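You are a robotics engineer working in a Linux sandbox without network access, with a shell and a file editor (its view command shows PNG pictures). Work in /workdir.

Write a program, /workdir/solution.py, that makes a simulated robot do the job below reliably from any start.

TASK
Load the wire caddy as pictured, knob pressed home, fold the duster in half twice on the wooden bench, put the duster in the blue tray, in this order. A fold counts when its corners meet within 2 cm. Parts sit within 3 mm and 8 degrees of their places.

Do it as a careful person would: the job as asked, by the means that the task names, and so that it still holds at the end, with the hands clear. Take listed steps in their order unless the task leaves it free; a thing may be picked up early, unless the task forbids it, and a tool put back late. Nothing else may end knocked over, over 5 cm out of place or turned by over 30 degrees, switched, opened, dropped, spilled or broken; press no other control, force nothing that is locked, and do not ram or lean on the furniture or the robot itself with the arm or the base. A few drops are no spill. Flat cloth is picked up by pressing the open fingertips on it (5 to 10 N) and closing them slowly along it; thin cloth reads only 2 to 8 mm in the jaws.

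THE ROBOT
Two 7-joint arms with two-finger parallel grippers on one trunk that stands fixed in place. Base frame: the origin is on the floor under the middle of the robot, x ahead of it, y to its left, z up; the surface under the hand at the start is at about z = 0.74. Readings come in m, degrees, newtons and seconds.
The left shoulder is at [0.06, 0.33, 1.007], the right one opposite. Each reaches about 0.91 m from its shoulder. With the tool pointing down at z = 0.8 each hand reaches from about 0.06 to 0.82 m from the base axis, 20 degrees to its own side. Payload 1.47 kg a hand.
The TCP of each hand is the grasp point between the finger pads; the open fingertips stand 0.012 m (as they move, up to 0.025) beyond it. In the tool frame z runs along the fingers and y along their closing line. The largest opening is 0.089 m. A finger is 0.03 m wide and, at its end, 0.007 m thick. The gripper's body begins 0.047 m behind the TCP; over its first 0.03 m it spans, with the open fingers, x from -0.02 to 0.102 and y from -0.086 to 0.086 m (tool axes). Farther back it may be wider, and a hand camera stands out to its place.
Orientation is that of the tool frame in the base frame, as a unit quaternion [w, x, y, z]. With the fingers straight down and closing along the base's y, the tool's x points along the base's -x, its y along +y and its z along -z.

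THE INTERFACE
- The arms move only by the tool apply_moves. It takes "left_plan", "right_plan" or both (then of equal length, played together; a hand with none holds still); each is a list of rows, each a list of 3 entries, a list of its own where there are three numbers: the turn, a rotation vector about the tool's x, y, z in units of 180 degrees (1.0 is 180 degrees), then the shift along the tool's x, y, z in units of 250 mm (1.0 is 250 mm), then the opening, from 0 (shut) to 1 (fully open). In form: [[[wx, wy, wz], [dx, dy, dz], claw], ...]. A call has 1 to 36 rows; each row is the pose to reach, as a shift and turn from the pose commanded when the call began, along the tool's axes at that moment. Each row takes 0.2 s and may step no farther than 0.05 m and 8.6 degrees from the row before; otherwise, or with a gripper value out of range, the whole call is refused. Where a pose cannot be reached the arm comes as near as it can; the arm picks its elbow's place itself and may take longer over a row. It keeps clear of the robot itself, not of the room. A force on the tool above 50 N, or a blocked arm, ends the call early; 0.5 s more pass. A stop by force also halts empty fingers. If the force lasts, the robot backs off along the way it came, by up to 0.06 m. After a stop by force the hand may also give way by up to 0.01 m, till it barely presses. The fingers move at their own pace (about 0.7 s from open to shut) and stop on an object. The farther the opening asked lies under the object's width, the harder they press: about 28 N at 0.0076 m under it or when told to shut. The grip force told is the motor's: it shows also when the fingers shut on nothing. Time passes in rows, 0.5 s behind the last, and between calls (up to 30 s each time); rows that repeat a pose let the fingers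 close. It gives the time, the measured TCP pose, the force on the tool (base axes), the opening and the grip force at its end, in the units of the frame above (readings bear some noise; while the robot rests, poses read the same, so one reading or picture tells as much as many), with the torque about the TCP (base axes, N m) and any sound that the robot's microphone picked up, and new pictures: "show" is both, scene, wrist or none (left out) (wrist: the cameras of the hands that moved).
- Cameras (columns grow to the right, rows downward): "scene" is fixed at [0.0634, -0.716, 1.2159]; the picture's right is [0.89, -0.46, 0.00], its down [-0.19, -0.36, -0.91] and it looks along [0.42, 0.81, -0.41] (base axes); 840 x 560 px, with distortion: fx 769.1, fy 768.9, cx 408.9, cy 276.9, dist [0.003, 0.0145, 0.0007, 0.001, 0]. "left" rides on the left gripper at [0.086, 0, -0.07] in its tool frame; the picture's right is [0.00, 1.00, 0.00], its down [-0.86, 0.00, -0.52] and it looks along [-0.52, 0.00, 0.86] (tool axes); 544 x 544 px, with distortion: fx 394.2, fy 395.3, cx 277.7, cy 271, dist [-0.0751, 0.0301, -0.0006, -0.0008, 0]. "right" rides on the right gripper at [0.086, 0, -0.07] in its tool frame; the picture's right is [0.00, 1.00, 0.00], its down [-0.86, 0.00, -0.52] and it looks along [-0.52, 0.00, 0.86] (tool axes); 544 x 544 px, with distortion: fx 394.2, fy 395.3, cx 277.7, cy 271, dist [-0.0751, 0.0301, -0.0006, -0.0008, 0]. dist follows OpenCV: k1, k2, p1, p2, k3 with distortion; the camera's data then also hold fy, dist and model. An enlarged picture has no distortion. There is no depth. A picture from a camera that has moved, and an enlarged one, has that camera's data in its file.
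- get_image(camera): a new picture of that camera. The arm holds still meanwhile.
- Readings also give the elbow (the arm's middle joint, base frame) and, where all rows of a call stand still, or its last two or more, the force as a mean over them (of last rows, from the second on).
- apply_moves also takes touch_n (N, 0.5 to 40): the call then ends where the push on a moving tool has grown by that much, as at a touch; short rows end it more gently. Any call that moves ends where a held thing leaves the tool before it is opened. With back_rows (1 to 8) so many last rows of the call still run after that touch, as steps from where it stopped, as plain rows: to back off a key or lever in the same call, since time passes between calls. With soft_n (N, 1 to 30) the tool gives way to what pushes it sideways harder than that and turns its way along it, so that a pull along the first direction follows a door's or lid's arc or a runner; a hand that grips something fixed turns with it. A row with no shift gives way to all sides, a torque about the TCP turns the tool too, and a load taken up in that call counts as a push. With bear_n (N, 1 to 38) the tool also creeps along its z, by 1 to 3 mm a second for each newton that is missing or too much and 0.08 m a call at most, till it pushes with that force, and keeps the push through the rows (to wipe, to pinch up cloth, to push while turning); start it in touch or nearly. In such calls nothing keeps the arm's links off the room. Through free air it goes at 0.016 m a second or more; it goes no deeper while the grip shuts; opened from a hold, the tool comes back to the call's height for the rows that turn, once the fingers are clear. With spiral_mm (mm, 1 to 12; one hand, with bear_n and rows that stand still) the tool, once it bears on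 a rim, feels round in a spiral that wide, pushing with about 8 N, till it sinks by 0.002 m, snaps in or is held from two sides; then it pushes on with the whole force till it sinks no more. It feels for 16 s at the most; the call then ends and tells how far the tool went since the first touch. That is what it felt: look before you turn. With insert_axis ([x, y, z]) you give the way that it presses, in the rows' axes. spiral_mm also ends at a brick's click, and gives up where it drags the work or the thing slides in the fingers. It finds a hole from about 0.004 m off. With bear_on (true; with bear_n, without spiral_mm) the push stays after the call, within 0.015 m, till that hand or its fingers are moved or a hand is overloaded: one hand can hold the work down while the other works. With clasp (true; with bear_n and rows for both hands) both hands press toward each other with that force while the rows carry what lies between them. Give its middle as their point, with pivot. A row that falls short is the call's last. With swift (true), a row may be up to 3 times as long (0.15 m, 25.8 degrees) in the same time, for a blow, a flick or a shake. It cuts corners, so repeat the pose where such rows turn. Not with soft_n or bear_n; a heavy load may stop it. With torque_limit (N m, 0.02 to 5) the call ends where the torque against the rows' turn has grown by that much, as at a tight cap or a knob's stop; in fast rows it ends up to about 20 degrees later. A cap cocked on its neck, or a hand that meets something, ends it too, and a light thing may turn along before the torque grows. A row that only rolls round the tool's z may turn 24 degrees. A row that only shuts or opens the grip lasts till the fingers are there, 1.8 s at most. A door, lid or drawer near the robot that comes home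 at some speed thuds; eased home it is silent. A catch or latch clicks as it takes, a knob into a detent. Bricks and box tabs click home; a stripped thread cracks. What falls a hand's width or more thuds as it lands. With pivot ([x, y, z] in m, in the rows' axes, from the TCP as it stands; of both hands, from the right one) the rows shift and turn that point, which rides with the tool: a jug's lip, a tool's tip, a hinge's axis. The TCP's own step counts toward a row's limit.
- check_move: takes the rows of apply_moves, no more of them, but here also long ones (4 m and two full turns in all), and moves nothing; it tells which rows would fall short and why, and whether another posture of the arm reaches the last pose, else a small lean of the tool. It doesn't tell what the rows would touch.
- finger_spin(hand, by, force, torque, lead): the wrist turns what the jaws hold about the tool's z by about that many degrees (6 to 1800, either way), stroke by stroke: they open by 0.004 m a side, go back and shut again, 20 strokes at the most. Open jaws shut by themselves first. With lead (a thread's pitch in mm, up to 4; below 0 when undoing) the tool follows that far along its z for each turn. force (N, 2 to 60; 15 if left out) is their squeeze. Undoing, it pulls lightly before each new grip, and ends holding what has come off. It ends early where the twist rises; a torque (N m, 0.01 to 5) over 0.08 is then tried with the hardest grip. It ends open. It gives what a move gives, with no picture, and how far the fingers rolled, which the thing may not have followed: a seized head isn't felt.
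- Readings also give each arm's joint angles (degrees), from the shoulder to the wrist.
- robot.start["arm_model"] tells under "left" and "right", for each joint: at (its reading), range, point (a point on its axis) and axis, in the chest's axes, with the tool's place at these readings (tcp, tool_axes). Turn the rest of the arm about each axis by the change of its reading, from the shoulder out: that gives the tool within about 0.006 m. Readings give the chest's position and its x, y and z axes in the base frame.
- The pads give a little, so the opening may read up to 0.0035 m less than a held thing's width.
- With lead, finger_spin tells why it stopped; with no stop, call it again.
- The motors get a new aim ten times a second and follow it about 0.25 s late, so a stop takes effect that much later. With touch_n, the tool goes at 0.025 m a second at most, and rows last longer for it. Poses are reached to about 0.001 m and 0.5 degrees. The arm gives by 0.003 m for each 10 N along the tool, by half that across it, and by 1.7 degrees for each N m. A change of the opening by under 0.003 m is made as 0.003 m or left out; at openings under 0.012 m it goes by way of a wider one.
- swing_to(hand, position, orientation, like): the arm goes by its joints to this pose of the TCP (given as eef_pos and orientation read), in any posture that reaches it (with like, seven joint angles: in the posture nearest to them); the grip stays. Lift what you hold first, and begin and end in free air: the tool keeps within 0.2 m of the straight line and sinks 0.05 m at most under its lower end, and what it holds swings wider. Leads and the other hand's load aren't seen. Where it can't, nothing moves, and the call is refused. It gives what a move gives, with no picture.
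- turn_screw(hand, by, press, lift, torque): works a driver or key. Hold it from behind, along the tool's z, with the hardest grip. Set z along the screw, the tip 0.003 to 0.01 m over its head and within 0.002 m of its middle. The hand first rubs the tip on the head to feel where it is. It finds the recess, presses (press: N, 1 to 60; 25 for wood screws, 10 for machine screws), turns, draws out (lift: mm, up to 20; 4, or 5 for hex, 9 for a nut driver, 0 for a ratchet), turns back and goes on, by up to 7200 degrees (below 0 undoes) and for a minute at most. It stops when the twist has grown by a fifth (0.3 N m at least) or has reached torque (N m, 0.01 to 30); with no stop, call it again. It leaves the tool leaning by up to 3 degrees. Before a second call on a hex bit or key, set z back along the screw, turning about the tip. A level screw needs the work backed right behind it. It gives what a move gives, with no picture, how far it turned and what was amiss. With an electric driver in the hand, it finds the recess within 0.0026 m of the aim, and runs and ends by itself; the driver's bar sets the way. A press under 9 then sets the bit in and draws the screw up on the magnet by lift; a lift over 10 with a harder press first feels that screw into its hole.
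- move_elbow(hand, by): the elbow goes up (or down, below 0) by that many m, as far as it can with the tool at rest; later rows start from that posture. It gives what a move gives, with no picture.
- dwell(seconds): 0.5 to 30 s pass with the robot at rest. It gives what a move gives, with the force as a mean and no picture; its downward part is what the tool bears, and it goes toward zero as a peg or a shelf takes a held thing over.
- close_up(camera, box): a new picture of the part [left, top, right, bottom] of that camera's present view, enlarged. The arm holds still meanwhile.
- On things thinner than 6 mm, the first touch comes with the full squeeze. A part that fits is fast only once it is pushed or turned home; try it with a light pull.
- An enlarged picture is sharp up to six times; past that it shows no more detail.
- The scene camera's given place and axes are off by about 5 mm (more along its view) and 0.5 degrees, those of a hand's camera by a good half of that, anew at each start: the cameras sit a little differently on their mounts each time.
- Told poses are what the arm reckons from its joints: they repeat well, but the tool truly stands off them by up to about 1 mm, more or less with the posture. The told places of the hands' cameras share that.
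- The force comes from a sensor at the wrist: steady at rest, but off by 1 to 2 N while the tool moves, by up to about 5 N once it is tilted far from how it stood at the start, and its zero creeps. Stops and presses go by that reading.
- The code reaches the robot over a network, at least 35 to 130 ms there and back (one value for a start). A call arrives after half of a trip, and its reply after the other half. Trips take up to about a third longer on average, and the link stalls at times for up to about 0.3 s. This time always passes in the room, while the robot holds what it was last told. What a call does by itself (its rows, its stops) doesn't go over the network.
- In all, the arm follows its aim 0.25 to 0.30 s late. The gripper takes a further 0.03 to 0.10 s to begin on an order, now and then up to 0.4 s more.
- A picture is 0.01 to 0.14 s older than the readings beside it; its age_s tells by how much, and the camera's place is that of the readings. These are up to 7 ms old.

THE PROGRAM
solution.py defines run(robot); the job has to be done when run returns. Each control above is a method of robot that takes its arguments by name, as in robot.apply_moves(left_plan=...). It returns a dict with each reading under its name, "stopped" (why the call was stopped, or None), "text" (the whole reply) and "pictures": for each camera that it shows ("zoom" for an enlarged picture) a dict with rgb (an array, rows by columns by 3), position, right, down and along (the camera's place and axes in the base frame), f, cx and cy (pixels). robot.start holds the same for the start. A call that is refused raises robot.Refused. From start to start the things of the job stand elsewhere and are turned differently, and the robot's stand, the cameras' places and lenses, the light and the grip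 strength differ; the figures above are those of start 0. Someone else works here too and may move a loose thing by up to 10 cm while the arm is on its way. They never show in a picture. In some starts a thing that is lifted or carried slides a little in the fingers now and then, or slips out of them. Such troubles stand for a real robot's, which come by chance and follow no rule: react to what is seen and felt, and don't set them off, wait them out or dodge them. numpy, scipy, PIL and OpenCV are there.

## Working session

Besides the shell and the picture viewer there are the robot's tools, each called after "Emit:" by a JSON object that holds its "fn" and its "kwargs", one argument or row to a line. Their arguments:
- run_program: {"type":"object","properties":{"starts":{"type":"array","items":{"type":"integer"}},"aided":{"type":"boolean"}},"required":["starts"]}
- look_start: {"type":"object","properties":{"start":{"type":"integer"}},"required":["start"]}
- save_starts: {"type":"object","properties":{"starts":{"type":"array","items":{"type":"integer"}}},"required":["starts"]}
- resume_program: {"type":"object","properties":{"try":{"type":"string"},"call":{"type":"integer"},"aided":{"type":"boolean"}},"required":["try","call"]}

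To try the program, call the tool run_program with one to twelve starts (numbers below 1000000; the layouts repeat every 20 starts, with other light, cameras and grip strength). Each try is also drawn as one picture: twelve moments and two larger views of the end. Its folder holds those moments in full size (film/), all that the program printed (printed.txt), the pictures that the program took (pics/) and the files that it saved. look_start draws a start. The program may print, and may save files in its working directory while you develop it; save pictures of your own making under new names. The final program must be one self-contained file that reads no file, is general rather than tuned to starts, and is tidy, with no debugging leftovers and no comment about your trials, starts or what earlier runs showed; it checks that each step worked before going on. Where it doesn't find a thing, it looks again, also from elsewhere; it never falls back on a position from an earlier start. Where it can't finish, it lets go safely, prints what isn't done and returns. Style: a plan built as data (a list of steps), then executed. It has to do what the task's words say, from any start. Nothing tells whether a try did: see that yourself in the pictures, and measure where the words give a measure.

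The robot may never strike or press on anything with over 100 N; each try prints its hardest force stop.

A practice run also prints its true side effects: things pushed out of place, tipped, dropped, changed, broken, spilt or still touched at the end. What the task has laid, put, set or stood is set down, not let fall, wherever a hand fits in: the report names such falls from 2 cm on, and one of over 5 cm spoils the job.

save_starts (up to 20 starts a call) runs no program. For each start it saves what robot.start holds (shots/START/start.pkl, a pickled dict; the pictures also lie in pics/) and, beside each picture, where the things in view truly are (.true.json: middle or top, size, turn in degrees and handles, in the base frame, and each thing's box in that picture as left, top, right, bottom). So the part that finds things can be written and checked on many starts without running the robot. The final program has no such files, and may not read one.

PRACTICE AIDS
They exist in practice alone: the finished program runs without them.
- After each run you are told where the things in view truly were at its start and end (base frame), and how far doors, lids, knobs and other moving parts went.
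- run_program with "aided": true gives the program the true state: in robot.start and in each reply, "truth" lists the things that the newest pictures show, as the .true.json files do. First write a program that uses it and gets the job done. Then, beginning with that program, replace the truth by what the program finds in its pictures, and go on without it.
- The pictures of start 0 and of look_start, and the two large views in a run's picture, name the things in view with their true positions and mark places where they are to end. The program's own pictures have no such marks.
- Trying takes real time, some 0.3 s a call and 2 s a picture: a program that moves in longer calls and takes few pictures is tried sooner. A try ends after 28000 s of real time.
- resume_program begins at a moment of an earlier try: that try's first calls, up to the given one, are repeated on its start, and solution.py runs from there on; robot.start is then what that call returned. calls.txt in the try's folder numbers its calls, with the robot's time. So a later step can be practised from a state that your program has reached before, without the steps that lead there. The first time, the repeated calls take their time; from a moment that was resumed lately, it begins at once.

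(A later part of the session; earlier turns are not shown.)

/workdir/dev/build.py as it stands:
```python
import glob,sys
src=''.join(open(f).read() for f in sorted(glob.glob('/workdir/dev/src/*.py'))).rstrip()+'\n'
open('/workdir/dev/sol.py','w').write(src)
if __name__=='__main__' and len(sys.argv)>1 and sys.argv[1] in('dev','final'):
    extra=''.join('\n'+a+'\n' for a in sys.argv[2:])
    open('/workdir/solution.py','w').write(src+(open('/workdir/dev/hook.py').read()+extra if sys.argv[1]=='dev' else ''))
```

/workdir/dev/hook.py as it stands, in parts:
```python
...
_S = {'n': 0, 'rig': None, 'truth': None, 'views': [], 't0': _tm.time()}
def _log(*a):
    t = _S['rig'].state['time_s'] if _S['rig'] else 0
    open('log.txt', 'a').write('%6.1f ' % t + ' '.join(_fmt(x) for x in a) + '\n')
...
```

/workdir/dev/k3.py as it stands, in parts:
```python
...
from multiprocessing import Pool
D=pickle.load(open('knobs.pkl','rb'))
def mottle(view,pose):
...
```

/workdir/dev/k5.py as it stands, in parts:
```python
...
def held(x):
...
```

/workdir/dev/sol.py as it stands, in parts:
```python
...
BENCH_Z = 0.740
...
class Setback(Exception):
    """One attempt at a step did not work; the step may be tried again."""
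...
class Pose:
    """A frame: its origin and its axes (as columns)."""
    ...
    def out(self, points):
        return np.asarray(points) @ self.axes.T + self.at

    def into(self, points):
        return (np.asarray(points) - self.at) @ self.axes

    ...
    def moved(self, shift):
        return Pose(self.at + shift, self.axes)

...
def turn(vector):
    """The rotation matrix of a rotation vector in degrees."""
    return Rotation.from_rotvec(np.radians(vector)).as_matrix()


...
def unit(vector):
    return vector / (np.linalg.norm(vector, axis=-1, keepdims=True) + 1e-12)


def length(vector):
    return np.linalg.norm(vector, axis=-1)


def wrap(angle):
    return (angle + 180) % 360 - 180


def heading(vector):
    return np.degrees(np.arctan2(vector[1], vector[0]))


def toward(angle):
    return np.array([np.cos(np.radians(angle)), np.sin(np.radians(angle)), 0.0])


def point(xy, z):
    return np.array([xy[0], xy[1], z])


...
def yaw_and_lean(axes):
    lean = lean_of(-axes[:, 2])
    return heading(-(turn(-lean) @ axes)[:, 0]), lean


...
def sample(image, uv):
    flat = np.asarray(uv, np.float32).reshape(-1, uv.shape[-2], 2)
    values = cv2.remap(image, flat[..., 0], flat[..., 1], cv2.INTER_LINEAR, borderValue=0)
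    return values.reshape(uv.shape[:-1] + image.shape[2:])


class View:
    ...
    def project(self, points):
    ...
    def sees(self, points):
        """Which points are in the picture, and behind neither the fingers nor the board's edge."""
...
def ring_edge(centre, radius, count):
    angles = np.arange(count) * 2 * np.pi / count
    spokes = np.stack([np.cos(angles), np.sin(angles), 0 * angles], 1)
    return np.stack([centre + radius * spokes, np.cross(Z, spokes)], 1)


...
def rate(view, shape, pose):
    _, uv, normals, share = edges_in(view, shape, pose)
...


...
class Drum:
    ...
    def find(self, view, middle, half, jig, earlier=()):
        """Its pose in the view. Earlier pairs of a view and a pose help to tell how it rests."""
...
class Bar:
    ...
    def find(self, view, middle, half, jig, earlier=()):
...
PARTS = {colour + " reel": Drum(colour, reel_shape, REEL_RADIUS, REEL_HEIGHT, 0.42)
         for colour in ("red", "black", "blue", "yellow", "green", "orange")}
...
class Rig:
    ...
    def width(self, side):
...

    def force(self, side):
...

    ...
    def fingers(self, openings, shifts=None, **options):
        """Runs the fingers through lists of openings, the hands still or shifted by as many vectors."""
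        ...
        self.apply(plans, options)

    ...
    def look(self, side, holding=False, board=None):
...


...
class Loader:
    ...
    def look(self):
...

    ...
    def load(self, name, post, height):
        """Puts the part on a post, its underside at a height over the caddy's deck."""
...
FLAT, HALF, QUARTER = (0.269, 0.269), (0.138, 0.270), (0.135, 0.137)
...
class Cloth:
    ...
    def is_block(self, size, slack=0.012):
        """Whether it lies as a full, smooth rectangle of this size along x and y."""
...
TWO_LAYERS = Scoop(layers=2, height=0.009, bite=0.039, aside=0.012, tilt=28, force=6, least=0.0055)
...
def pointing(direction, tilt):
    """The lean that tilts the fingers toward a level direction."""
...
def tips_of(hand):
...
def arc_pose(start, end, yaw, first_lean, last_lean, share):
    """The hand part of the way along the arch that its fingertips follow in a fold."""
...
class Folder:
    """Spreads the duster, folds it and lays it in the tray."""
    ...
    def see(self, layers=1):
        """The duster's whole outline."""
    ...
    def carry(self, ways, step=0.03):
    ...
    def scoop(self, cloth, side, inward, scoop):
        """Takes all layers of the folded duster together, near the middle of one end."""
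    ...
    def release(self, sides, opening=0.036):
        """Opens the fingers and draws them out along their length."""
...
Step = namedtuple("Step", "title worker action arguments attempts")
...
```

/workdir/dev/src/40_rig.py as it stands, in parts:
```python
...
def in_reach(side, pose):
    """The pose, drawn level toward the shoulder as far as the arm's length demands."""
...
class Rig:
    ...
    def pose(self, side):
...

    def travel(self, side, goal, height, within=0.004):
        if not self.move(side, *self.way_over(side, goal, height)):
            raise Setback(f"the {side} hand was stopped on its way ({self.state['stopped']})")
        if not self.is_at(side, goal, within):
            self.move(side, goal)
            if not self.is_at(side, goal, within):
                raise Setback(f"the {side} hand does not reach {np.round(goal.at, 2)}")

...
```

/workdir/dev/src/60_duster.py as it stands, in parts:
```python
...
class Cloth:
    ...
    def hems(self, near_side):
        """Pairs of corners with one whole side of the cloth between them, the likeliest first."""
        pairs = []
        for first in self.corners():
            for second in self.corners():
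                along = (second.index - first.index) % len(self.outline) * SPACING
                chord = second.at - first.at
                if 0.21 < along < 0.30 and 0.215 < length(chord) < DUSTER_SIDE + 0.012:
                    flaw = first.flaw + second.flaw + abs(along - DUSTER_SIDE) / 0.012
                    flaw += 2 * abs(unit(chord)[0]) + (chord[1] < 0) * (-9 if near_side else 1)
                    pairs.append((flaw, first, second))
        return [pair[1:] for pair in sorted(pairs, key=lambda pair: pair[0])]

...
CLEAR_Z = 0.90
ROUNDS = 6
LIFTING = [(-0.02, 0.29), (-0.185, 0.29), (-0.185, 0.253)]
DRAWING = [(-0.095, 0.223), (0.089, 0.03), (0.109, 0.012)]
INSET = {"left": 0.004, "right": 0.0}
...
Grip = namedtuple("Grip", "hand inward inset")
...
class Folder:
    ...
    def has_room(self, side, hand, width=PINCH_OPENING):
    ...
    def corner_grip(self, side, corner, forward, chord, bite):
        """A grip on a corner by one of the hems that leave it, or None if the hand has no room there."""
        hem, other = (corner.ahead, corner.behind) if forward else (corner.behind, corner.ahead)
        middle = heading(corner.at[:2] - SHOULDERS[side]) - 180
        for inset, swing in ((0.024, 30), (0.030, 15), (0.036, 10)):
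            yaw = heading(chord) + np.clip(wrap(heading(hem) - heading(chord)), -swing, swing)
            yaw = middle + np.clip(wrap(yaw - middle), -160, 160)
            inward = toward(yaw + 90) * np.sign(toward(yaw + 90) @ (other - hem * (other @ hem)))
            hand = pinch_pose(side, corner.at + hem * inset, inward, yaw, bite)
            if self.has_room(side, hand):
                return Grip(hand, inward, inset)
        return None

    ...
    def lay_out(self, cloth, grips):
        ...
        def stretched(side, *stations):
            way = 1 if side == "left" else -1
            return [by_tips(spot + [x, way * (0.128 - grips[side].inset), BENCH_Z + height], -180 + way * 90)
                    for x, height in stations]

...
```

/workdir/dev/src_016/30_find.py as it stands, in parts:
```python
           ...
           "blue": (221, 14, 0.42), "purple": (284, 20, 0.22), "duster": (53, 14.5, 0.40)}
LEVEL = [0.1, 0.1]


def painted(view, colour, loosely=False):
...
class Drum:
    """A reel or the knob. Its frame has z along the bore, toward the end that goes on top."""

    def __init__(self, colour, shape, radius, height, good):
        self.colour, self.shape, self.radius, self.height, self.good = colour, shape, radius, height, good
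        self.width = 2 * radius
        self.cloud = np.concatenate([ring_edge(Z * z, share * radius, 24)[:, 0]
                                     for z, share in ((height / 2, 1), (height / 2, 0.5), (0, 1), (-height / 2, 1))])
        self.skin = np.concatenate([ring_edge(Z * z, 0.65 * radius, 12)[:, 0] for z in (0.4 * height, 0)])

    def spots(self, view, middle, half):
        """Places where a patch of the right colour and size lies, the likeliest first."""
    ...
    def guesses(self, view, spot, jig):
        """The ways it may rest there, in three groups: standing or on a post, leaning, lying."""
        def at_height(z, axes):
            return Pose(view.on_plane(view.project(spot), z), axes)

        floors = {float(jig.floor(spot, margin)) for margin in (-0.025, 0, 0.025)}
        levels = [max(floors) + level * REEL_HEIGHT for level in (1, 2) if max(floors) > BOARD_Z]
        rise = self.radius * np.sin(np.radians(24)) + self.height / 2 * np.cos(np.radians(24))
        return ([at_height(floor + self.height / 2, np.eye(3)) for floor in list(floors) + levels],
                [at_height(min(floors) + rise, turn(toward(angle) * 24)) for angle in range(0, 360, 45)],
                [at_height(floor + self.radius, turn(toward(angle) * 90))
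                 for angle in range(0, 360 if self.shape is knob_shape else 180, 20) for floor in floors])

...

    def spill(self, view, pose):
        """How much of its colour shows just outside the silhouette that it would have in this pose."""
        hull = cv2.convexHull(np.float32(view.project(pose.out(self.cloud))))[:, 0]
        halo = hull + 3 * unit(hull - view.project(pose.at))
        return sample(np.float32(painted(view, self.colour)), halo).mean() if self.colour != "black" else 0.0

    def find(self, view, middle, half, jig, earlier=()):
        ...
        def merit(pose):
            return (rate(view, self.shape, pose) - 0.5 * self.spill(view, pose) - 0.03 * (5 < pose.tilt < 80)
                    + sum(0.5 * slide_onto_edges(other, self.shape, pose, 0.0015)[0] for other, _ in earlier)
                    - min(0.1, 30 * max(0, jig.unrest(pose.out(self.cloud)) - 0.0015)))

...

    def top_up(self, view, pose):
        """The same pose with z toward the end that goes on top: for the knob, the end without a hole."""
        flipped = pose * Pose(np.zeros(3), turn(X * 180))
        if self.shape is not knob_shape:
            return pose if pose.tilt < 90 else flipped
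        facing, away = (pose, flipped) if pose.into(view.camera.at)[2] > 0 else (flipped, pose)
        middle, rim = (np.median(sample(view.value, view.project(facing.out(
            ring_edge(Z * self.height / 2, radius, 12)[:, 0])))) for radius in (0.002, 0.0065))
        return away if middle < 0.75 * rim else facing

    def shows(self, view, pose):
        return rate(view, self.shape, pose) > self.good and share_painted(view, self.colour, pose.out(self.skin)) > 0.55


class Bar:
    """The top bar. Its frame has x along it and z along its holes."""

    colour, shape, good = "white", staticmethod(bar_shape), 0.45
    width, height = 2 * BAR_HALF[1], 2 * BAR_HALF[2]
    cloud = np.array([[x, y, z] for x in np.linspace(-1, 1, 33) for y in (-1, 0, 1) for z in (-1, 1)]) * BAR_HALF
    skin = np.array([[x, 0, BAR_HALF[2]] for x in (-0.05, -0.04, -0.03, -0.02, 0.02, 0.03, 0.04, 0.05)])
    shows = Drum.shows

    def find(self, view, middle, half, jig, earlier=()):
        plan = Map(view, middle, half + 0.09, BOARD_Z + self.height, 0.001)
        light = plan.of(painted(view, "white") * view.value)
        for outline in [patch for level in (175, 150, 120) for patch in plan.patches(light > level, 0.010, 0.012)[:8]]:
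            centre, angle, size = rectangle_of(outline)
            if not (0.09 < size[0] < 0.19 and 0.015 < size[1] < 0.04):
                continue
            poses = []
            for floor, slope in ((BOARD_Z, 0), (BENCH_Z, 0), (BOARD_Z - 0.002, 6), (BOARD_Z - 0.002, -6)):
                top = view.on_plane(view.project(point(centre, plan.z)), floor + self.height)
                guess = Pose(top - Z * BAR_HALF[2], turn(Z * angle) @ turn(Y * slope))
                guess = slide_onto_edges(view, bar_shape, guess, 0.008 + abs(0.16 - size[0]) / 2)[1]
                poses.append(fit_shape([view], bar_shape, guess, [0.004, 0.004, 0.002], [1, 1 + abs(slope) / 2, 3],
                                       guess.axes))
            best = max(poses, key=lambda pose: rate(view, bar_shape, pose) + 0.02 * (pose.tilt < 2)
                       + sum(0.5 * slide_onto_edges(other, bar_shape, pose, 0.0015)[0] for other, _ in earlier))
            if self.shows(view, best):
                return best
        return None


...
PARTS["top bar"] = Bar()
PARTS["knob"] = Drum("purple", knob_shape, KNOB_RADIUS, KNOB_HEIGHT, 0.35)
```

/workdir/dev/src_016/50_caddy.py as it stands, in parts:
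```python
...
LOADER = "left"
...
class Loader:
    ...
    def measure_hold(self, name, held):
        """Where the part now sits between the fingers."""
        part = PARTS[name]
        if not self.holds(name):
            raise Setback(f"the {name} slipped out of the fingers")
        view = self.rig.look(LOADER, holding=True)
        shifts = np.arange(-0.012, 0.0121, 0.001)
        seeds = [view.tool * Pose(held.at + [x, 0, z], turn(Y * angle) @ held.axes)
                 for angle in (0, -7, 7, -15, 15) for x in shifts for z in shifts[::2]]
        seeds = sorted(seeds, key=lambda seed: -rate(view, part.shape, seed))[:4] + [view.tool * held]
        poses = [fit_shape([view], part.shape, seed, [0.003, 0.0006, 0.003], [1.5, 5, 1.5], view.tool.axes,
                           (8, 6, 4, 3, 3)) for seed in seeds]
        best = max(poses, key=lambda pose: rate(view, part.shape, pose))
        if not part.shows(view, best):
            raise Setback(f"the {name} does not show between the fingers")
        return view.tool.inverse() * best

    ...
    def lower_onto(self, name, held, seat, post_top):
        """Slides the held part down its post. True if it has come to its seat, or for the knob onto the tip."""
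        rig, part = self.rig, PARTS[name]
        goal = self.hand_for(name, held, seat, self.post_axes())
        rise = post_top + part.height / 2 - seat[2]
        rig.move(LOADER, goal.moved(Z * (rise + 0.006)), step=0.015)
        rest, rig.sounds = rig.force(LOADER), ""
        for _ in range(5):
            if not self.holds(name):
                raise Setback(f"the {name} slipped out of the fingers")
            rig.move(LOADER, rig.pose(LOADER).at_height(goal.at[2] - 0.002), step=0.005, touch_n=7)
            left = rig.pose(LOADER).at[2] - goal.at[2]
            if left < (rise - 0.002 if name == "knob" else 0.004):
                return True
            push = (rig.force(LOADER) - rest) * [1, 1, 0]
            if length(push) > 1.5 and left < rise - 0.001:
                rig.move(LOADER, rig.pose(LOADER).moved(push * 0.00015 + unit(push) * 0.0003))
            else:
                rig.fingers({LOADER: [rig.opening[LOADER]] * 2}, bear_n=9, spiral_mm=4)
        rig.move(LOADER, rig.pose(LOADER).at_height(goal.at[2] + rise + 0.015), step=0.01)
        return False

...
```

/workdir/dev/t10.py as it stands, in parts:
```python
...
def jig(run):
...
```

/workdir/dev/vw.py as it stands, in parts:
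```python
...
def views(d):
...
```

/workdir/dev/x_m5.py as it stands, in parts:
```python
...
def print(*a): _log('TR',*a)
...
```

```bash
cd /workdir/dev; cat x_m4.py; python3 - <<'E'
import re
def sub(f,a,b):
    s=open(f).read(); assert s.count(a)==1,(f,a,s.count(a)); open(f,'w').write(s.replace(a,b))
F='src/30_find.py'
sub(F,'''    """A reel or the knob. Its frame has z along the bore, toward the end that goes on top."""

''','''    """A reel. Its frame has z along the bore, toward the end that goes on top."""

    headings, rolls = range(0, 180, 20), [0]

''')
sub(F,'''                [at_height(floor + self.radius, turn(toward(angle) * 90))
                 for angle in range(0, 360 if self.shape is knob_shape else 180, 20) for floor in floors])''',
'''                [at_height(floor + self.radius, turn(toward(angle) * 90))
                 for angle in self.headings for floor in floors])''')
sub(F,'''    def spill(self, view, pose):
        """How much of its colour shows just outside the silhouette that it would have in this pose."""''','''    def misfit(self, view, pose):
        """How much of its colour shows just outside the silhouette that it would have in this pose."""''')
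sub(F,'0.5 * self.spill(view, pose)','0.5 * self.misfit(view, pose)')
s=open(F).read()
a=s.index('    def top_up(self'); b=s.index('    def shows(self')
s=s[:a]+'''    def top_up(self, view, pose):
        return pose if pose.tilt < 90 else pose * FLIP

'''+s[b:]
s=s.replace('''class Bar:
''','''class Knob(Drum):
    """The knob. It is about as long as it is wide, so its shading has to tell how it rests."""

    headings, rolls = range(0, 360, 20), [0, 90, 180, 270]

    def misfit(self, view, pose):
        """Also counts how uneven the shade is where it should be even: on its end, and along its flank."""
        eye = unit(pose.into(view.camera.at))
        spokes = ring_edge(np.zeros(3), 1, 24)[:, 0]
        patches = [(spoke * self.radius + np.outer(np.linspace(-0.0065, 0.0055, 7), Z), spoke @ eye)
                   for spoke in spokes if spoke @ eye > 0.25]
        if abs(eye[2]) > 0.25:
            end = np.concatenate([spokes * 0.0055, spokes * 0.0075]) + Z * np.sign(eye[2]) * self.height / 2
            patches.append((end, 7 * abs(eye[2])))
        shade, own = np.log(view.value + 15), np.float32(painted(view, self.colour, True))
        uneven, weights = [0.0], [1e-6]
        for points, weight in patches:
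            uv = view.project(pose.out(points))
            shown = view.sees(pose.out(points)) & (sample(own, uv) > 0.5)
            if shown.sum() > 3:
                uneven.append(sample(shade, uv)[shown].std())
                weights.append(weight * shown.mean())
        return super().misfit(view, pose) + 9 * np.average(uneven, weights=weights)

    def top_up(self, view, pose):
        """The same pose with z toward the end without a hole."""
        facing = pose if pose.into(view.camera.at)[2] > 0 else pose * FLIP
        rings = (facing.out(ring_edge(Z * self.height / 2, radius, 12)[:, 0]) for radius in (0.002, 0.0065))
        middle, rim = (np.median(sample(view.value, view.project(ring))) for ring in rings)
        return facing * FLIP if middle < 0.75 * rim else facing


class Bar:
''')
s=s.replace('''colour, shape, good = "white", staticmethod(bar_shape), 0.45''','''colour, shape, good, rolls = "white", staticmethod(bar_shape), 0.45, [0]''')
s=s.replace('PARTS["knob"] = Drum(','PARTS["knob"] = Knob(').replace('LEVEL = [0.1, 0.1]\n','LEVEL = [0.1, 0.1]\nFLIP = Pose(np.zeros(3), turn(X * 180))\n')
open(F,'w').write(s)
F='src/50_caddy.py'
sub(F,'''        shifts = np.arange(-0.012, 0.0121, 0.001)
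        seeds = [view.tool * Pose(held.at + [x, 0, z], turn(Y * angle) @ held.axes)
                 for angle in (0, -7, 7, -15, 15) for x in shifts for z in shifts[::2]]
        seeds = sorted(seeds, key=lambda seed: -rate(view, part.shape, seed))[:4] + [view.tool * held]
''','''        shifts, seeds = np.arange(-0.012, 0.0121, 0.001), [view.tool * held]
        for roll in part.rolls:
            guesses = [view.tool * Pose(held.at + [x, 0, z], turn(Y * (roll + angle)) @ held.axes)
                       for angle in (0, -7, 7, -15, 15) for x in shifts for z in shifts[::2]]
            seeds += sorted(guesses, key=lambda guess: -rate(view, part.shape, guess))[:4]
''')
sub(F,'''            left = rig.pose(LOADER).at[2] - goal.at[2]
''','''            *astray, left = rig.pose(LOADER).at - goal.at
            if length(astray) > 0.0055:
                break
''')
F='src/40_rig.py'
sub(F,'''    def travel(self, side, goal, height, within=0.004):
''','''    def travel(self, side, goal, height, within=0.004):
        if length(in_reach(side, goal).at - goal.at) > within:
            raise Setback(f"{np.round(goal.at, 2)} is too far for the {side} hand")
''')
F='src/60_duster.py'
sub(F,'''            yaw = middle + np.clip(wrap(yaw - middle), -160, 160)
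''','''            yaw = np.clip(FACING[side] + wrap(yaw - FACING[side]), middle - 160, middle + 160)
''')
sub(F,'''            if self.has_room(side, hand):
                return Grip(hand, inward, inset)''','''            if abs(wrap(yaw - heading(chord))) < 45 and self.has_room(side, hand):
                return Grip(hand, inward, inset)''')
sub(F,'''BENCH_Z + height], -180 + way * 90)''','''BENCH_Z + height], FACING[side])''')
sub(F,'''ROUNDS = 6
''','''ROUNDS = 6
FACING = {"left": -90, "right": -270}
''')
sub(F,'flaw += 2 * abs(unit(chord)[0])','flaw += 3.5 * unit(chord)[0] ** 2')
E
python3 - <<'E'
import glob,re,numpy as np
dr=[]
for d in sorted(glob.glob('/workdir/runs/0[123]*')):
    try: L=open(d+'/log.txt').read().split('\n')
    except: continue
    for i,l in enumerate(L):
        if 'lower_onto' in l and 'True' in l:
            j=max(k for k in range(i) if 'measure_hold' in L[k]); P=lambda l:np.array([float(x) for x in re.search(r'<([-\d.]+) ([-\d.]+)',l).groups()])
            dr.append((round(np.linalg.norm(P(L[i-1])-P(L[j+1])),1),d[-12:],l.split()[2]))
print(len(dr),sorted(dr)[-8:])
E
```

```text
ROUNDS=4
def vary(self):
    global TWO_LAYERS, FOUR_LAYERS
    k=int(abs(self.rig.mounts['left'].at[0])*1e6)%len(VARS); TWO_LAYERS=TWO_LAYERS._replace(**VARS[k][0]); FOUR_LAYERS=FOUR_LAYERS._replace(**VARS[k][1]); _log('VARIANT',str(VARS[k]))
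Folder.vary=vary
one=lambda s,n=2: s._replace(attempts=n)
PLAN=PLAN[:1]+[Step('vary','folder','vary',(),1)]+[one(s) for s in PLAN[10:13]]+[one(s,1) for s in PLAN[13:]]
269 [(np.float64(2.5), '/014_start40', 'knob'), (np.float64(2.7), '/016_start71', 'knob'), (np.float64(2.8), '/014_start40', 'top'), (np.float64(2.9), '/016_start71', 'orange'), (np.float64(2.9), '030_start170', 'knob'), (np.float64(3.1), '/014_start40', 'orange'), (np.float64(4.7), '/016_start71', 'orange'), (np.float64(14.2), '030_start143', 'knob')]
```

```bash
cd /workdir/dev; cat > k6.py <<'E'
from t10 import *
from multiprocessing import Pool
D=pickle.load(open('knobs.pkl','rb'))
def one(x):
    run,n,held,T=x
    v=views(run)[n]; J=jig(run); v.board=J.board; c=np.array(T['centre'])
    p=PARTS['knob'].find(v,c,0.03,J); tt=min(T['tilt'],180-T['tilt'])
    if p is None or abs(min(p.tilt,180-p.tilt)-tt)>20 or length(p.at-c)>0.005 or (T['tilt']<10 and p.tilt>20): return run,n,T['tilt'],p and (round(p.tilt),np.round((p.at-c)*1000,1)),round(length(c-v.camera.at),2)
with Pool(2) as p:
    for r in p.map(one,[x for x in D if not x[2]]):
        if r: print(*r)
E
python3 k6.py
cat > x_s2.py <<'E'
ROUNDS=3
def truth(name='duster'):
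    return ([t for t in _S['truth'] or [] if t['name']==name]+[None])[0]
def cycles(self):
    rig=self.rig; k0=int(abs(rig.mounts['left'].at[0])*1e6)
    for c in range(N):
        k=(k0+c)%len(VARS); sc=TWO_LAYERS._replace(least=0,**VARS[k])
        cloth=self.see(2); left=cloth.frame.axes[:,1]
        H=np.array(truth()['own_corners']); o=np.argsort(H@left)[2:]; o=sorted(o,key=lambda i:-H[i,2])
        if not cloth.is_block(HALF,0.02): _log('TR notblock'); return
        self.scoop(cloth,'left',-left,sc); w=rig.width('left'); F=rig.force('left')[2]
        start=rig.pose('left'); yaw,lean=yaw_and_lean(start.axes)
        end=point(cloth.rim(-left,tips_of(start))+left*0.041,BENCH_Z+0.022)
        arc=[arc_pose(tips_of(start),end,yaw,lean,pointing(left,22),s) for s in np.arange(1,13)/16]
        self.carry({'left':arc}); rig.look('left'); M=np.array(truth()['own_corners'])[o]-tips_of(rig.pose('left'))
        _log('TR c%d v%d x%.0f pre %.0f z%.1f F%.1f w%.1f air %.1f L3 %.0f,%.0f L4 %.0f,%.0f'%(c,k,start.at[0]*1000,(H[o[0]]-H[o[1]])@left*1000,start.at[2]*1000,F,w*1000,rig.width('left')*1000,M[0]@left*1000,M[0,2]*1000,M[1]@left*1000,M[1,2]*1000))
        self.carry({'left':arc[::-1][1:]+[start.moved(Z*0.005+left*0.004)]})
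        upper=rig.pose('left').axes[:,1]*np.sign(rig.pose('left').axes[2,1])
        rig.fingers({'left':[0.016,0.024,0.030]},{'left':[upper*s for s in (0.002,0.006,0.009)]})
        self.release(['left'],0.030)
Folder.cycles=cycles
one=lambda s,n=2: s._replace(attempts=n)
PLAN=PLAN[:1]+[one(s) for s in PLAN[10:12]]+[Step('cycles','folder','cycles',(),1)]
E
python3 build.py dev "$(cat x_s2.py)" "N=6
VARS=[{},dict(height=.007,force=7),dict(height=.0055,tilt=24,force=8)]"
```

```text
014_start43 4 90 (105, array([-0.1,  1.3, 10.9])) 0.44
014_start46 4 0 (0, array([  2.6,  -4.2, -10.6])) 0.46
014_start46 7 0 (1, array([  2.7,  -4.3, -10.6])) 0.46
016_start69 4 0 (7, array([ 1.5,  0.9, -6.9])) 0.41
016_start76 4 0 (0, array([ -0.2,  -4. , -10.3])) 0.44
017_start69 4 0 (15, array([ 2.4, -0.1, -6.9])) 0.41
017_start76 4 0 (0, array([ -0.5,  -4.1, -10.3])) 0.44
018_start63 4 90 (103, array([-4.5,  2.2, -0.1])) 0.44
018_start69 4 0 (15, array([ 2.6,  1.6, -6.8])) 0.42
018_start76 4 0 (0, array([ -0.6,  -3.9, -10.3])) 0.44
019_start63 4 90 (101, array([ 1.1,  3.2, 10.6])) 0.44
019_start64 4 90 (85, array([ 2.9,  7.5, 10.8])) 0.48
019_start69 4 0 (0, array([  1. ,   1.6, -10.1])) 0.41
019_start76 4 0 (0, array([ -0.3,  -4. , -10.2])) 0.44
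020_start86 4 0 (1, array([  1.7,  -4.2, -10.6])) 0.46
020_start89 4 0 (14, array([ 2.1,  1.3, -6.7])) 0.41
021_start106 4 0 (1, array([  1.5,  -7. , -10.6])) 0.46
021_start112 4 90 None 0.49
025_start123 4 90 (102, array([ 2.1,  2.2, 10.7])) 0.43
025_start126 4 0 (0, array([  2.8,  -4.6, -10.5])) 0.46
025_start129 4 0 (14, array([ 2.8,  3.1, -6.8])) 0.42
025_start136 4 0 (0, array([  1.4,  -4. , -10.3])) 0.44
030_start143 4 90 (106, array([ 1.3,  0.7, 10.9])) 0.44
030_start143 41 27 (110, array([-3.7, -5. , -0.6])) 0.23
030_start145 25 0 (24, array([ 0.1, -4.8,  3.6])) 0.47
030_start146 4 0 (0, array([  5. ,  -5.4, -10.5])) 0.46
030_start170 29 90 (1, array([ 0.4,  0.6, -1.6])) 0.48
030_start170 32 90 None 0.17
030_start170 33 90 (0, array([ 0.1,  0.2, -1.5])) 0.48
```

Emit:
{"fn": "run_program", "kwargs": {
  "starts": [180,181,186,190,196,200,201,206,210,216],
  "aided": true
}}

```text
start 180: the program ran to its end; ended at 270 s after 136 calls; force stops 0; side effects: none; picture: runs/031_start180/film.png
truly, at the start (base frame, m): wire reel middle [0.408, 0.529, 0.763], turned -90.0 degrees; wire reel middle [0.424, 0.344, 0.763], turned -171.0 degrees; wire reel middle [0.281, 0.517, 0.76], turned -162.0 degrees; wire reel middle [0.398, 0.469, 0.763], turned -6.0 degrees; wire reel middle [0.321, 0.338, 0.763], turned 103.0 degrees; wire reel middle [0.328, 0.445, 0.763], turned -90.0 degrees; top bar middle [0.469, 0.467, 0.758], turned -90.0 degrees; knob middle [0.355, 0.397, 0.759], turned -98.0 degrees; duster middle [0.46, 0.151, 0.758], its own corners [[0.4, 0.165, 0.743], [0.442, 0.083, 0.743], [0.553, 0.069, 0.743], [0.481, 0.3, 0.746]], 44% lying open; wooden bench top [0.645, 0.165, 0.74], turned -90.0 degrees; blue tray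 top [0.39, -0.197, 0.744], turned -88.0 degrees; wire caddy board middle [0.44, 0.445, 0.748], turned -90.0 degrees; wire caddy middle [0.545, 0.445, 0.793], turned -90.0 degrees; wire caddy leaflet middle [0.725, 0.152, 0.873], turned -89.0 degrees; red plug middle [0.519, 0.626, 0.746], turned -1.0 degrees; red plug middle [0.561, 0.626, 0.746], turned -179.0 degrees
truly, at the end (base frame, m): wire reel middle [0.408, 0.529, 0.763], turned -90.0 degrees; wire reel middle [0.424, 0.344, 0.763], turned -171.0 degrees; wire reel middle [0.281, 0.517, 0.76], turned -162.0 degrees; wire reel middle [0.398, 0.469, 0.763], turned -6.0 degrees; wire reel middle [0.321, 0.338, 0.763], turned 103.0 degrees; wire reel middle [0.328, 0.445, 0.763], turned -90.0 degrees; top bar middle [0.469, 0.467, 0.758], turned -90.0 degrees; knob middle [0.355, 0.397, 0.759], turned -98.0 degrees; duster middle [0.346, 0.135, 0.746], its own corners [[0.278, 0.261, 0.743], [0.291, -0.002, 0.748], [0.281, 0.01, 0.75], [0.286, 0.274, 0.743]], 52% lying open; wire caddy board middle [0.44, 0.445, 0.748], turned -90.0 degrees; wire caddy middle [0.545, 0.445, 0.793], turned -90.0 degrees; blue tray middle [0.39, -0.197, 0.752], turned -88.0 degrees; wire caddy leaflet middle [0.725, 0.152, 0.873], turned -89.0 degrees; red plug middle [0.519, 0.626, 0.746], turned -1.0 degrees
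The caddy is loaded, and the duster lies folded in the tray.

start 181: the program ran to its end; ended at 262 s after 134 calls; force stops 0; side effects: none; picture: runs/031_start181/film.png
truly, at the start (base frame, m): wire reel middle [0.408, 0.429, 0.763], turned -90.0 degrees; wire reel middle [0.449, 0.491, 0.759], turned -2.0 degrees; wire reel middle [0.279, 0.463, 0.759], turned -16.0 degrees; wire reel middle [0.408, 0.345, 0.763], turned -90.0 degrees; wire reel middle [0.373, 0.247, 0.763], turned 178.0 degrees; wire reel middle [0.299, 0.364, 0.763], turned 95.0 degrees; top bar middle [0.469, 0.367, 0.758], turned -90.0 degrees; knob middle [0.365, 0.489, 0.75], turned 2.0 degrees; duster middle [0.46, 0.051, 0.758], its own corners [[0.4, 0.065, 0.743], [0.442, -0.017, 0.743], [0.553, -0.031, 0.743], [0.481, 0.2, 0.746]], 44% lying open; wooden bench top [0.645, 0.065, 0.74], turned -90.0 degrees; blue tray top [0.398, -0.299, 0.744], turned -88.0 degrees; red plug middle [0.519, 0.526, 0.746], turned -1.0 degrees; wire caddy board middle [0.44, 0.345, 0.748], turned -90.0 degrees; wire caddy middle [0.545, 0.345, 0.793], turned -90.0 degrees; red plug middle [0.561, 0.526, 0.746], turned -179.0 degrees; black plug middle [0.594, 0.526, 0.746], turned -1.0 degrees
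truly, at the end (base frame, m): wire reel middle [0.279, 0.463, 0.759], turned -16.0 degrees; wire reel middle [0.373, 0.247, 0.763], turned 178.0 degrees; wire reel middle [0.299, 0.364, 0.763], turned 95.0 degrees; top bar middle [0.469, 0.367, 0.758], turned -90.0 degrees; knob middle [0.365, 0.489, 0.75], turned 2.0 degrees; duster middle [0.349, 0.034, 0.746], its own corners [[0.285, 0.162, 0.743], [0.287, -0.099, 0.743], [0.283, -0.092, 0.75], [0.291, 0.173, 0.744]], 50% lying open; wooden bench top [0.645, 0.065, 0.74], turned -90.0 degrees; blue tray top [0.398, -0.299, 0.744], turned -88.0 degrees; wire caddy board middle [0.44, 0.345, 0.748], turned -90.0 degrees; wire caddy middle [0.545, 0.345, 0.793], turned -90.0 degrees; blue tray middle [0.398, -0.299, 0.752], turned -88.0 degrees; wire caddy leaflet middle [0.707, 0.031, 0.873], turned -90.0 degrees; red plug middle [0.519, 0.526, 0.746], turned -1.0 degrees; red plug middle [0.561, 0.526, 0.746], turned -179.0 degrees
The caddy is loaded, and the duster lies folded in the tray.

start 186: the program ran to its end; ended at 295 s after 148 calls; force stops 0; side effects: none; picture: runs/031_start186/film.png
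truly, at the start (base frame, m): wire reel middle [0.408, 0.529, 0.763], turned -90.0 degrees; wire reel middle [0.432, 0.345, 0.763], turned -145.0 degrees; wire reel middle [0.342, 0.588, 0.76], turned -42.0 degrees; wire reel middle [0.408, 0.445, 0.763], turned -90.0 degrees; wire reel middle [0.299, 0.357, 0.763], turned 57.0 degrees; wire reel middle [0.317, 0.469, 0.763], turned -100.0 degrees; top bar middle [0.469, 0.467, 0.758], turned -90.0 degrees; knob middle [0.522, 0.316, 0.759], turned 46.0 degrees; duster middle [0.46, 0.151, 0.758], its own corners [[0.4, 0.165, 0.743], [0.442, 0.083, 0.743], [0.553, 0.069, 0.743], [0.481, 0.3, 0.746]], 44% lying open; wooden bench top [0.645, 0.165, 0.74], turned -90.0 degrees; blue tray top [0.383, -0.193, 0.744], turned -92.0 degrees; wire caddy leaflet middle [0.716, 0.169, 0.873], turned -93.0 degrees; wire caddy board middle [0.44, 0.445, 0.748], turned -90.0 degrees; blue tray middle [0.383, -0.193, 0.752], turned -92.0 degrees; wire caddy middle [0.545, 0.445, 0.793], turned -90.0 degrees; red plug middle [0.519, 0.626, 0.746], turned -1.0 degrees
truly, at the end (base frame, m): wire reel middle [0.408, 0.529, 0.763], turned -90.0 degrees; wire reel middle [0.432, 0.345, 0.763], turned -145.0 degrees; wire reel middle [0.342, 0.588, 0.76], turned -42.0 degrees; wire reel middle [0.408, 0.445, 0.763], turned -90.0 degrees; wire reel middle [0.299, 0.357, 0.763], turned 57.0 degrees; wire reel middle [0.317, 0.469, 0.763], turned -100.0 degrees; top bar middle [0.469, 0.467, 0.758], turned -90.0 degrees; knob middle [0.522, 0.316, 0.759], turned 46.0 degrees; duster middle [0.352, 0.136, 0.746], its own corners [[0.285, 0.262, 0.743], [0.294, 0.0, 0.748], [0.285, 0.013, 0.75], [0.293, 0.276, 0.743]], 52% lying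 open; wooden bench top [0.645, 0.165, 0.74], turned -90.0 degrees; blue tray top [0.383, -0.193, 0.744], turned -92.0 degrees; wire caddy board middle [0.44, 0.445, 0.748], turned -90.0 degrees; wire caddy middle [0.545, 0.445, 0.793], turned -90.0 degrees; wire caddy leaflet middle [0.716, 0.169, 0.873], turned -93.0 degrees; blue tray middle [0.383, -0.193, 0.752], turned -92.0 degrees; red plug middle [0.519, 0.626, 0.746], turned -1.0 degrees
The caddy is loaded, and the duster lies folded in the tray.

start 190: the program ran to its end; ended at 289 s after 146 calls; force stops 0; side effects: none; picture: runs/031_start190/film.png
truly, at the start (base frame, m): wire reel middle [0.359, 0.479, 0.763], turned 134.0 degrees; wire reel middle [0.41, 0.25, 0.76], turned -88.0 degrees; wire reel middle [0.279, 0.477, 0.759], turned 161.0 degrees; wire reel middle [0.408, 0.395, 0.763], turned -90.0 degrees; wire reel middle [0.341, 0.263, 0.763], turned -77.0 degrees; wire reel middle [0.293, 0.404, 0.763], turned -11.0 degrees; top bar middle [0.469, 0.417, 0.758], turned -90.0 degrees; knob middle [0.407, 0.343, 0.759], turned -69.0 degrees; duster middle [0.457, 0.132, 0.758], its own corners [[0.397, 0.146, 0.743], [0.443, 0.068, 0.743], [0.548, 0.046, 0.746], [0.481, 0.271, 0.769]], 46% lying open; wooden bench top [0.645, 0.115, 0.74], turned -90.0 degrees; wire caddy board middle [0.44, 0.395, 0.748], turned -90.0 degrees; red plug middle [0.519, 0.576, 0.746], turned -1.0 degrees; wire caddy leaflet middle [0.714, 0.115, 0.873], turned -91.0 degrees; wire caddy middle [0.545, 0.395, 0.793], turned -90.0 degrees; red plug middle [0.561, 0.576, 0.746], turned -179.0 degrees; black plug middle [0.594, 0.576, 0.746], turned -1.0 degrees
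truly, at the end (base frame, m): wire reel middle [0.41, 0.25, 0.76], turned -88.0 degrees; wire reel middle [0.279, 0.477, 0.759], turned 161.0 degrees; wire reel middle [0.342, 0.268, 0.763], turned -78.0 degrees; wire reel middle [0.293, 0.404, 0.763], turned -11.0 degrees; duster middle [0.35, 0.082, 0.746], its own corners [[0.284, 0.209, 0.743], [0.292, -0.052, 0.745], [0.289, -0.046, 0.753], [0.287, 0.218, 0.745]], 51% lying open; wooden bench top [0.645, 0.115, 0.74], turned -90.0 degrees; blue tray top [0.382, -0.254, 0.744], turned -88.0 degrees; wire caddy board middle [0.44, 0.395, 0.748], turned -90.0 degrees; wire caddy middle [0.545, 0.395, 0.793], turned -90.0 degrees; blue tray middle [0.382, -0.254, 0.752], turned -88.0 degrees; wire caddy leaflet middle [0.714, 0.115, 0.873], turned -91.0 degrees
The caddy is loaded, and the duster lies folded in the tray.

start 196: the program ran to its end; ended at 303 s after 147 calls; force stops 0; side effects: none; picture: runs/031_start196/film.png
truly, at the start (base frame, m): wire reel middle [0.413, 0.399, 0.763], turned 27.0 degrees; wire reel middle [0.408, 0.211, 0.763], turned -90.0 degrees; wire reel middle [0.296, 0.421, 0.763], turned 31.0 degrees; wire reel middle [0.408, 0.295, 0.763], turned -90.0 degrees; wire reel middle [0.299, 0.178, 0.763], turned 179.0 degrees; wire reel middle [0.304, 0.275, 0.763], turned 57.0 degrees; top bar middle [0.469, 0.317, 0.758], turned -90.0 degrees; knob middle [0.469, 0.187, 0.759], turned -90.0 degrees; duster middle [0.46, 0.001, 0.758], its own corners [[0.4, 0.015, 0.743], [0.442, -0.067, 0.743], [0.553, -0.081, 0.743], [0.481, 0.15, 0.746]], 44% lying open; wooden bench top [0.645, 0.015, 0.74], turned -90.0 degrees; blue tray top [0.404, -0.377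, 0.744], turned -90.0 degrees; wire caddy leaflet middle [0.717, 0.006, 0.873], turned -91.0 degrees; wire caddy board middle [0.44, 0.295, 0.748], turned -90.0 degrees; wire caddy middle [0.545, 0.295, 0.793], turned -90.0 degrees; red plug middle [0.519, 0.476, 0.746], turned -1.0 degrees; red plug middle [0.561, 0.476, 0.746], turned -179.0 degrees
truly, at the end (base frame, m): wire reel middle [0.296, 0.421, 0.763], turned 31.0 degrees; wire reel middle [0.299, 0.178, 0.763], turned 179.0 degrees; wire reel middle [0.304, 0.275, 0.763], turned 57.0 degrees; duster middle [0.349, -0.037, 0.746], its own corners [[0.29, 0.093, 0.743], [0.288, -0.171, 0.748], [0.282, -0.164, 0.75], [0.288, 0.102, 0.747]], 50% lying open; wooden bench top [0.645, 0.015, 0.74], turned -90.0 degrees; blue tray top [0.404, -0.377, 0.744], turned -90.0 degrees; wire caddy board middle [0.44, 0.295, 0.748], turned -90.0 degrees; blue tray middle [0.404, -0.377, 0.752], turned -90.0 degrees; wire caddy middle [0.545, 0.295, 0.793], turned -90.0 degrees; wire caddy leaflet middle [0.717, 0.006, 0.873], turned -91.0 degrees; red plug middle [0.519, 0.476, 0.746], turned -1.0 degrees
The caddy is loaded, and the duster lies folded in the tray.

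start 200: the program ran to its end; ended at 304 s after 149 calls; force stops 0; side effects: none; picture: runs/031_start200/film.png
truly, at the start (base frame, m): wire reel middle [0.408, 0.529, 0.763], turned -90.0 degrees; wire reel middle [0.424, 0.344, 0.763], turned -171.0 degrees; wire reel middle [0.281, 0.517, 0.76], turned -162.0 degrees; wire reel middle [0.398, 0.469, 0.763], turned -6.0 degrees; wire reel middle [0.321, 0.338, 0.763], turned 103.0 degrees; wire reel middle [0.328, 0.445, 0.763], turned -90.0 degrees; top bar middle [0.469, 0.467, 0.758], turned -90.0 degrees; knob middle [0.355, 0.397, 0.759], turned -98.0 degrees; duster middle [0.46, 0.151, 0.758], its own corners [[0.4, 0.165, 0.743], [0.442, 0.083, 0.743], [0.553, 0.069, 0.743], [0.481, 0.3, 0.746]], 44% lying open; wooden bench top [0.645, 0.165, 0.74], turned -90.0 degrees; blue tray top [0.39, -0.197, 0.744], turned -88.0 degrees; wire caddy board middle [0.44, 0.445, 0.748], turned -90.0 degrees; wire caddy middle [0.545, 0.445, 0.793], turned -90.0 degrees; red plug middle [0.519, 0.626, 0.746], turned -1.0 degrees; red plug middle [0.561, 0.626, 0.746], turned -179.0 degrees; black plug middle [0.594, 0.626, 0.746], turned -1.0 degrees
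truly, at the end (base frame, m): duster middle [0.351, 0.129, 0.746], its own corners [[0.3, 0.256, 0.743], [0.29, -0.005, 0.747], [0.281, 0.007, 0.749], [0.294, 0.269, 0.743]], 51% lying open; blue tray top [0.39, -0.197, 0.744], turned -88.0 degrees; blue tray middle [0.39, -0.197, 0.752], turned -88.0 degrees
The caddy is loaded, and the duster lies folded in the tray.

start 201: the program ran to its end; ended at 290 s after 147 calls; force stops 0; side effects: none; picture: runs/031_start201/film.png
truly, at the start (base frame, m): wire reel middle [0.408, 0.429, 0.763], turned -90.0 degrees; wire reel middle [0.449, 0.491, 0.759], turned -2.0 degrees; wire reel middle [0.279, 0.463, 0.759], turned -16.0 degrees; wire reel middle [0.408, 0.345, 0.763], turned -90.0 degrees; wire reel middle [0.373, 0.247, 0.763], turned 178.0 degrees; wire reel middle [0.299, 0.364, 0.763], turned 95.0 degrees; top bar middle [0.469, 0.367, 0.758], turned -90.0 degrees; knob middle [0.365, 0.489, 0.75], turned 2.0 degrees; duster middle [0.46, 0.051, 0.758], its own corners [[0.4, 0.065, 0.743], [0.442, -0.017, 0.743], [0.553, -0.031, 0.743], [0.481, 0.2, 0.746]], 44% lying open; wooden bench top [0.645, 0.065, 0.74], turned -90.0 degrees; blue tray top [0.398, -0.299, 0.744], turned -88.0 degrees; red plug middle [0.519, 0.526, 0.746], turned -1.0 degrees; wire caddy board middle [0.44, 0.345, 0.748], turned -90.0 degrees; wire caddy middle [0.545, 0.345, 0.793], turned -90.0 degrees; red plug middle [0.561, 0.526, 0.746], turned -179.0 degrees; black plug middle [0.594, 0.526, 0.746], turned -1.0 degrees
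truly, at the end (base frame, m): wire reel middle [0.408, 0.429, 0.763], turned -90.0 degrees; wire reel middle [0.449, 0.491, 0.759], turned -2.0 degrees; wire reel middle [0.279, 0.463, 0.759], turned -16.0 degrees; wire reel middle [0.408, 0.345, 0.763], turned -90.0 degrees; wire reel middle [0.373, 0.247, 0.763], turned 178.0 degrees; wire reel middle [0.299, 0.364, 0.763], turned 95.0 degrees; top bar middle [0.469, 0.367, 0.758], turned -90.0 degrees; knob middle [0.365, 0.489, 0.75], turned 2.0 degrees; duster middle [0.35, 0.03, 0.746], its own corners [[0.29, 0.158, 0.743], [0.293, -0.103, 0.749], [0.288, -0.095, 0.752], [0.29, 0.169, 0.746]], 52% lying open; blue tray top [0.398, -0.299, 0.744], turned -88.0 degrees; wire caddy board middle [0.44, 0.345, 0.748], turned -90.0 degrees; wire caddy middle [0.545, 0.345, 0.793], turned -90.0 degrees; blue tray middle [0.398, -0.299, 0.752], turned -88.0 degrees; wire caddy leaflet middle [0.707, 0.031, 0.873], turned -90.0 degrees; red plug middle [0.519, 0.526, 0.746], turned -1.0 degrees; red plug middle [0.561, 0.526, 0.746], turned -179.0 degrees
The caddy is loaded, and the duster lies folded in the tray.

start 206: the program ran to its end; ended at 277 s after 134 calls; force stops 0; side effects: none; picture: runs/031_start206/film.png
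truly, at the start (base frame, m): wire reel middle [0.408, 0.529, 0.763], turned -90.0 degrees; wire reel middle [0.432, 0.345, 0.763], turned -145.0 degrees; wire reel middle [0.343, 0.588, 0.76], turned -42.0 degrees; wire reel middle [0.408, 0.445, 0.763], turned -90.0 degrees; wire reel middle [0.299, 0.357, 0.763], turned 57.0 degrees; wire reel middle [0.317, 0.469, 0.763], turned -100.0 degrees; top bar middle [0.469, 0.467, 0.758], turned -90.0 degrees; knob middle [0.522, 0.316, 0.759], turned 46.0 degrees; duster middle [0.46, 0.151, 0.758], its own corners [[0.4, 0.165, 0.743], [0.442, 0.083, 0.743], [0.553, 0.069, 0.743], [0.481, 0.3, 0.746]], 44% lying open; wooden bench top [0.645, 0.165, 0.74], turned -90.0 degrees; blue tray top [0.383, -0.193, 0.744], turned -92.0 degrees; wire caddy board middle [0.44, 0.445, 0.748], turned -90.0 degrees; wire caddy middle [0.545, 0.445, 0.793], turned -90.0 degrees; wire caddy leaflet middle [0.716, 0.169, 0.873], turned -93.0 degrees; red plug middle [0.519, 0.626, 0.746], turned -1.0 degrees; blue tray middle [0.383, -0.193, 0.752], turned -92.0 degrees
truly, at the end (base frame, m): wire reel middle [0.408, 0.529, 0.763], turned -90.0 degrees; wire reel middle [0.343, 0.588, 0.76], turned -42.0 degrees; wire reel middle [0.299, 0.357, 0.763], turned 57.0 degrees; wire reel middle [0.317, 0.469, 0.763], turned -100.0 degrees; knob middle [0.522, 0.316, 0.759], turned 46.0 degrees; duster middle [0.348, 0.141, 0.746], its own corners [[0.282, 0.268, 0.743], [0.288, 0.007, 0.747], [0.283, 0.016, 0.752], [0.29, 0.28, 0.744]], 52% lying open; wooden bench top [0.645, 0.165, 0.74], turned -90.0 degrees; blue tray top [0.383, -0.193, 0.744], turned -92.0 degrees; wire caddy board middle [0.44, 0.445, 0.748], turned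 -90.0 degrees; wire caddy middle [0.545, 0.445, 0.793], turned -90.0 degrees; wire caddy leaflet middle [0.716, 0.169, 0.873], turned -93.0 degrees; blue tray middle [0.383, -0.193, 0.752], turned -92.0 degrees; red plug middle [0.519, 0.626, 0.746], turned -1.0 degrees; red plug middle [0.561, 0.626, 0.746], turned -179.0 degrees
The caddy is loaded, and the duster lies folded in the tray.

start 210: the program ran to its end; ended at 299 s after 146 calls; force stops 0; side effects: none; picture: runs/031_start210/film.png
truly, at the start (base frame, m): wire reel middle [0.359, 0.479, 0.763], turned 134.0 degrees; wire reel middle [0.41, 0.25, 0.76], turned -88.0 degrees; wire reel middle [0.279, 0.477, 0.759], turned 161.0 degrees; wire reel middle [0.408, 0.395, 0.763], turned -90.0 degrees; wire reel middle [0.341, 0.263, 0.763], turned -77.0 degrees; wire reel middle [0.293, 0.404, 0.763], turned -11.0 degrees; top bar middle [0.469, 0.417, 0.758], turned -90.0 degrees; knob middle [0.407, 0.343, 0.759], turned -69.0 degrees; duster middle [0.457, 0.132, 0.758], its own corners [[0.397, 0.146, 0.743], [0.443, 0.068, 0.743], [0.548, 0.046, 0.746], [0.481, 0.271, 0.769]], 46% lying open; wooden bench top [0.645, 0.115, 0.74], turned -90.0 degrees; wire caddy board middle [0.44, 0.395, 0.748], turned -90.0 degrees; red plug middle [0.519, 0.576, 0.746], turned -1.0 degrees; wire caddy middle [0.545, 0.395, 0.793], turned -90.0 degrees; wire caddy leaflet middle [0.714, 0.115, 0.873], turned -91.0 degrees; red plug middle [0.561, 0.576, 0.746], turned -179.0 degrees; black plug middle [0.594, 0.576, 0.746], turned -1.0 degrees
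truly, at the end (base frame, m): wire reel middle [0.359, 0.479, 0.763], turned 135.0 degrees; wire reel middle [0.41, 0.25, 0.76], turned -88.0 degrees; wire reel middle [0.279, 0.477, 0.759], turned 161.0 degrees; wire reel middle [0.408, 0.395, 0.763], turned -90.0 degrees; wire reel middle [0.341, 0.266, 0.763], turned -77.0 degrees; wire reel middle [0.293, 0.404, 0.763], turned -11.0 degrees; top bar middle [0.469, 0.417, 0.758], turned -90.0 degrees; knob middle [0.407, 0.343, 0.759], turned -69.0 degrees; duster middle [0.346, 0.081, 0.746], its own corners [[0.283, 0.21, 0.743], [0.284, -0.053, 0.745], [0.281, -0.045, 0.751], [0.286, 0.22, 0.745]], 52% lying open; wooden bench top [0.645, 0.115, 0.74], turned -90.0 degrees; blue tray top [0.382, -0.254, 0.744], turned -88.0 degrees; wire caddy board middle [0.44, 0.395, 0.748], turned -90.0 degrees; wire caddy middle [0.545, 0.395, 0.793], turned -90.0 degrees; blue tray middle [0.382, -0.254, 0.752], turned -88.0 degrees; wire caddy leaflet middle [0.714, 0.115, 0.873], turned -91.0 degrees; red plug middle [0.519, 0.576, 0.746], turned -1.0 degrees
The caddy is loaded, and the duster lies folded in the tray.

start 216: the program ran to its end; ended at 263 s after 135 calls; force stops 0; side effects: none; picture: runs/031_start216/film.png
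truly, at the start (base frame, m): wire reel middle [0.413, 0.399, 0.763], turned 27.0 degrees; wire reel middle [0.408, 0.211, 0.763], turned -90.0 degrees; wire reel middle [0.296, 0.421, 0.763], turned 31.0 degrees; wire reel middle [0.408, 0.295, 0.763], turned -90.0 degrees; wire reel middle [0.299, 0.178, 0.763], turned 179.0 degrees; wire reel middle [0.304, 0.275, 0.763], turned 57.0 degrees; top bar middle [0.469, 0.317, 0.758], turned -90.0 degrees; knob middle [0.469, 0.187, 0.759], turned -90.0 degrees; duster middle [0.46, 0.001, 0.758], its own corners [[0.4, 0.015, 0.743], [0.442, -0.067, 0.743], [0.553, -0.081, 0.743], [0.481, 0.15, 0.746]], 44% lying open; wooden bench top [0.645, 0.015, 0.74], turned -90.0 degrees; blue tray top [0.404, -0.377, 0.744], turned -90.0 degrees; wire caddy board middle [0.44, 0.295, 0.748], turned -90.0 degrees; wire caddy middle [0.545, 0.295, 0.793], turned -90.0 degrees; red plug middle [0.519, 0.476, 0.746], turned -1.0 degrees; red plug middle [0.561, 0.476, 0.746], turned -179.0 degrees; black plug middle [0.594, 0.476, 0.746], turned -1.0 degrees
truly, at the end (base frame, m): top bar middle [0.469, 0.317, 0.758], turned -90.0 degrees; duster middle [0.349, -0.029, 0.746], its own corners [[0.286, 0.099, 0.743], [0.289, -0.162, 0.747], [0.283, -0.154, 0.751], [0.292, 0.111, 0.745]], 50% lying open; blue tray top [0.404, -0.377, 0.744], turned -90.0 degrees; wire caddy board middle [0.44, 0.295, 0.748], turned -90.0 degrees; blue tray middle [0.404, -0.377, 0.752], turned -90.0 degrees; wire caddy middle [0.545, 0.295, 0.793], turned -90.0 degrees; wire caddy leaflet middle [0.717, 0.006, 0.873], turned -91.0 degrees; red plug middle [0.519, 0.476, 0.746], turned -1.0 degrees
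The caddy is loaded, and the duster lies folded in the tray.
```

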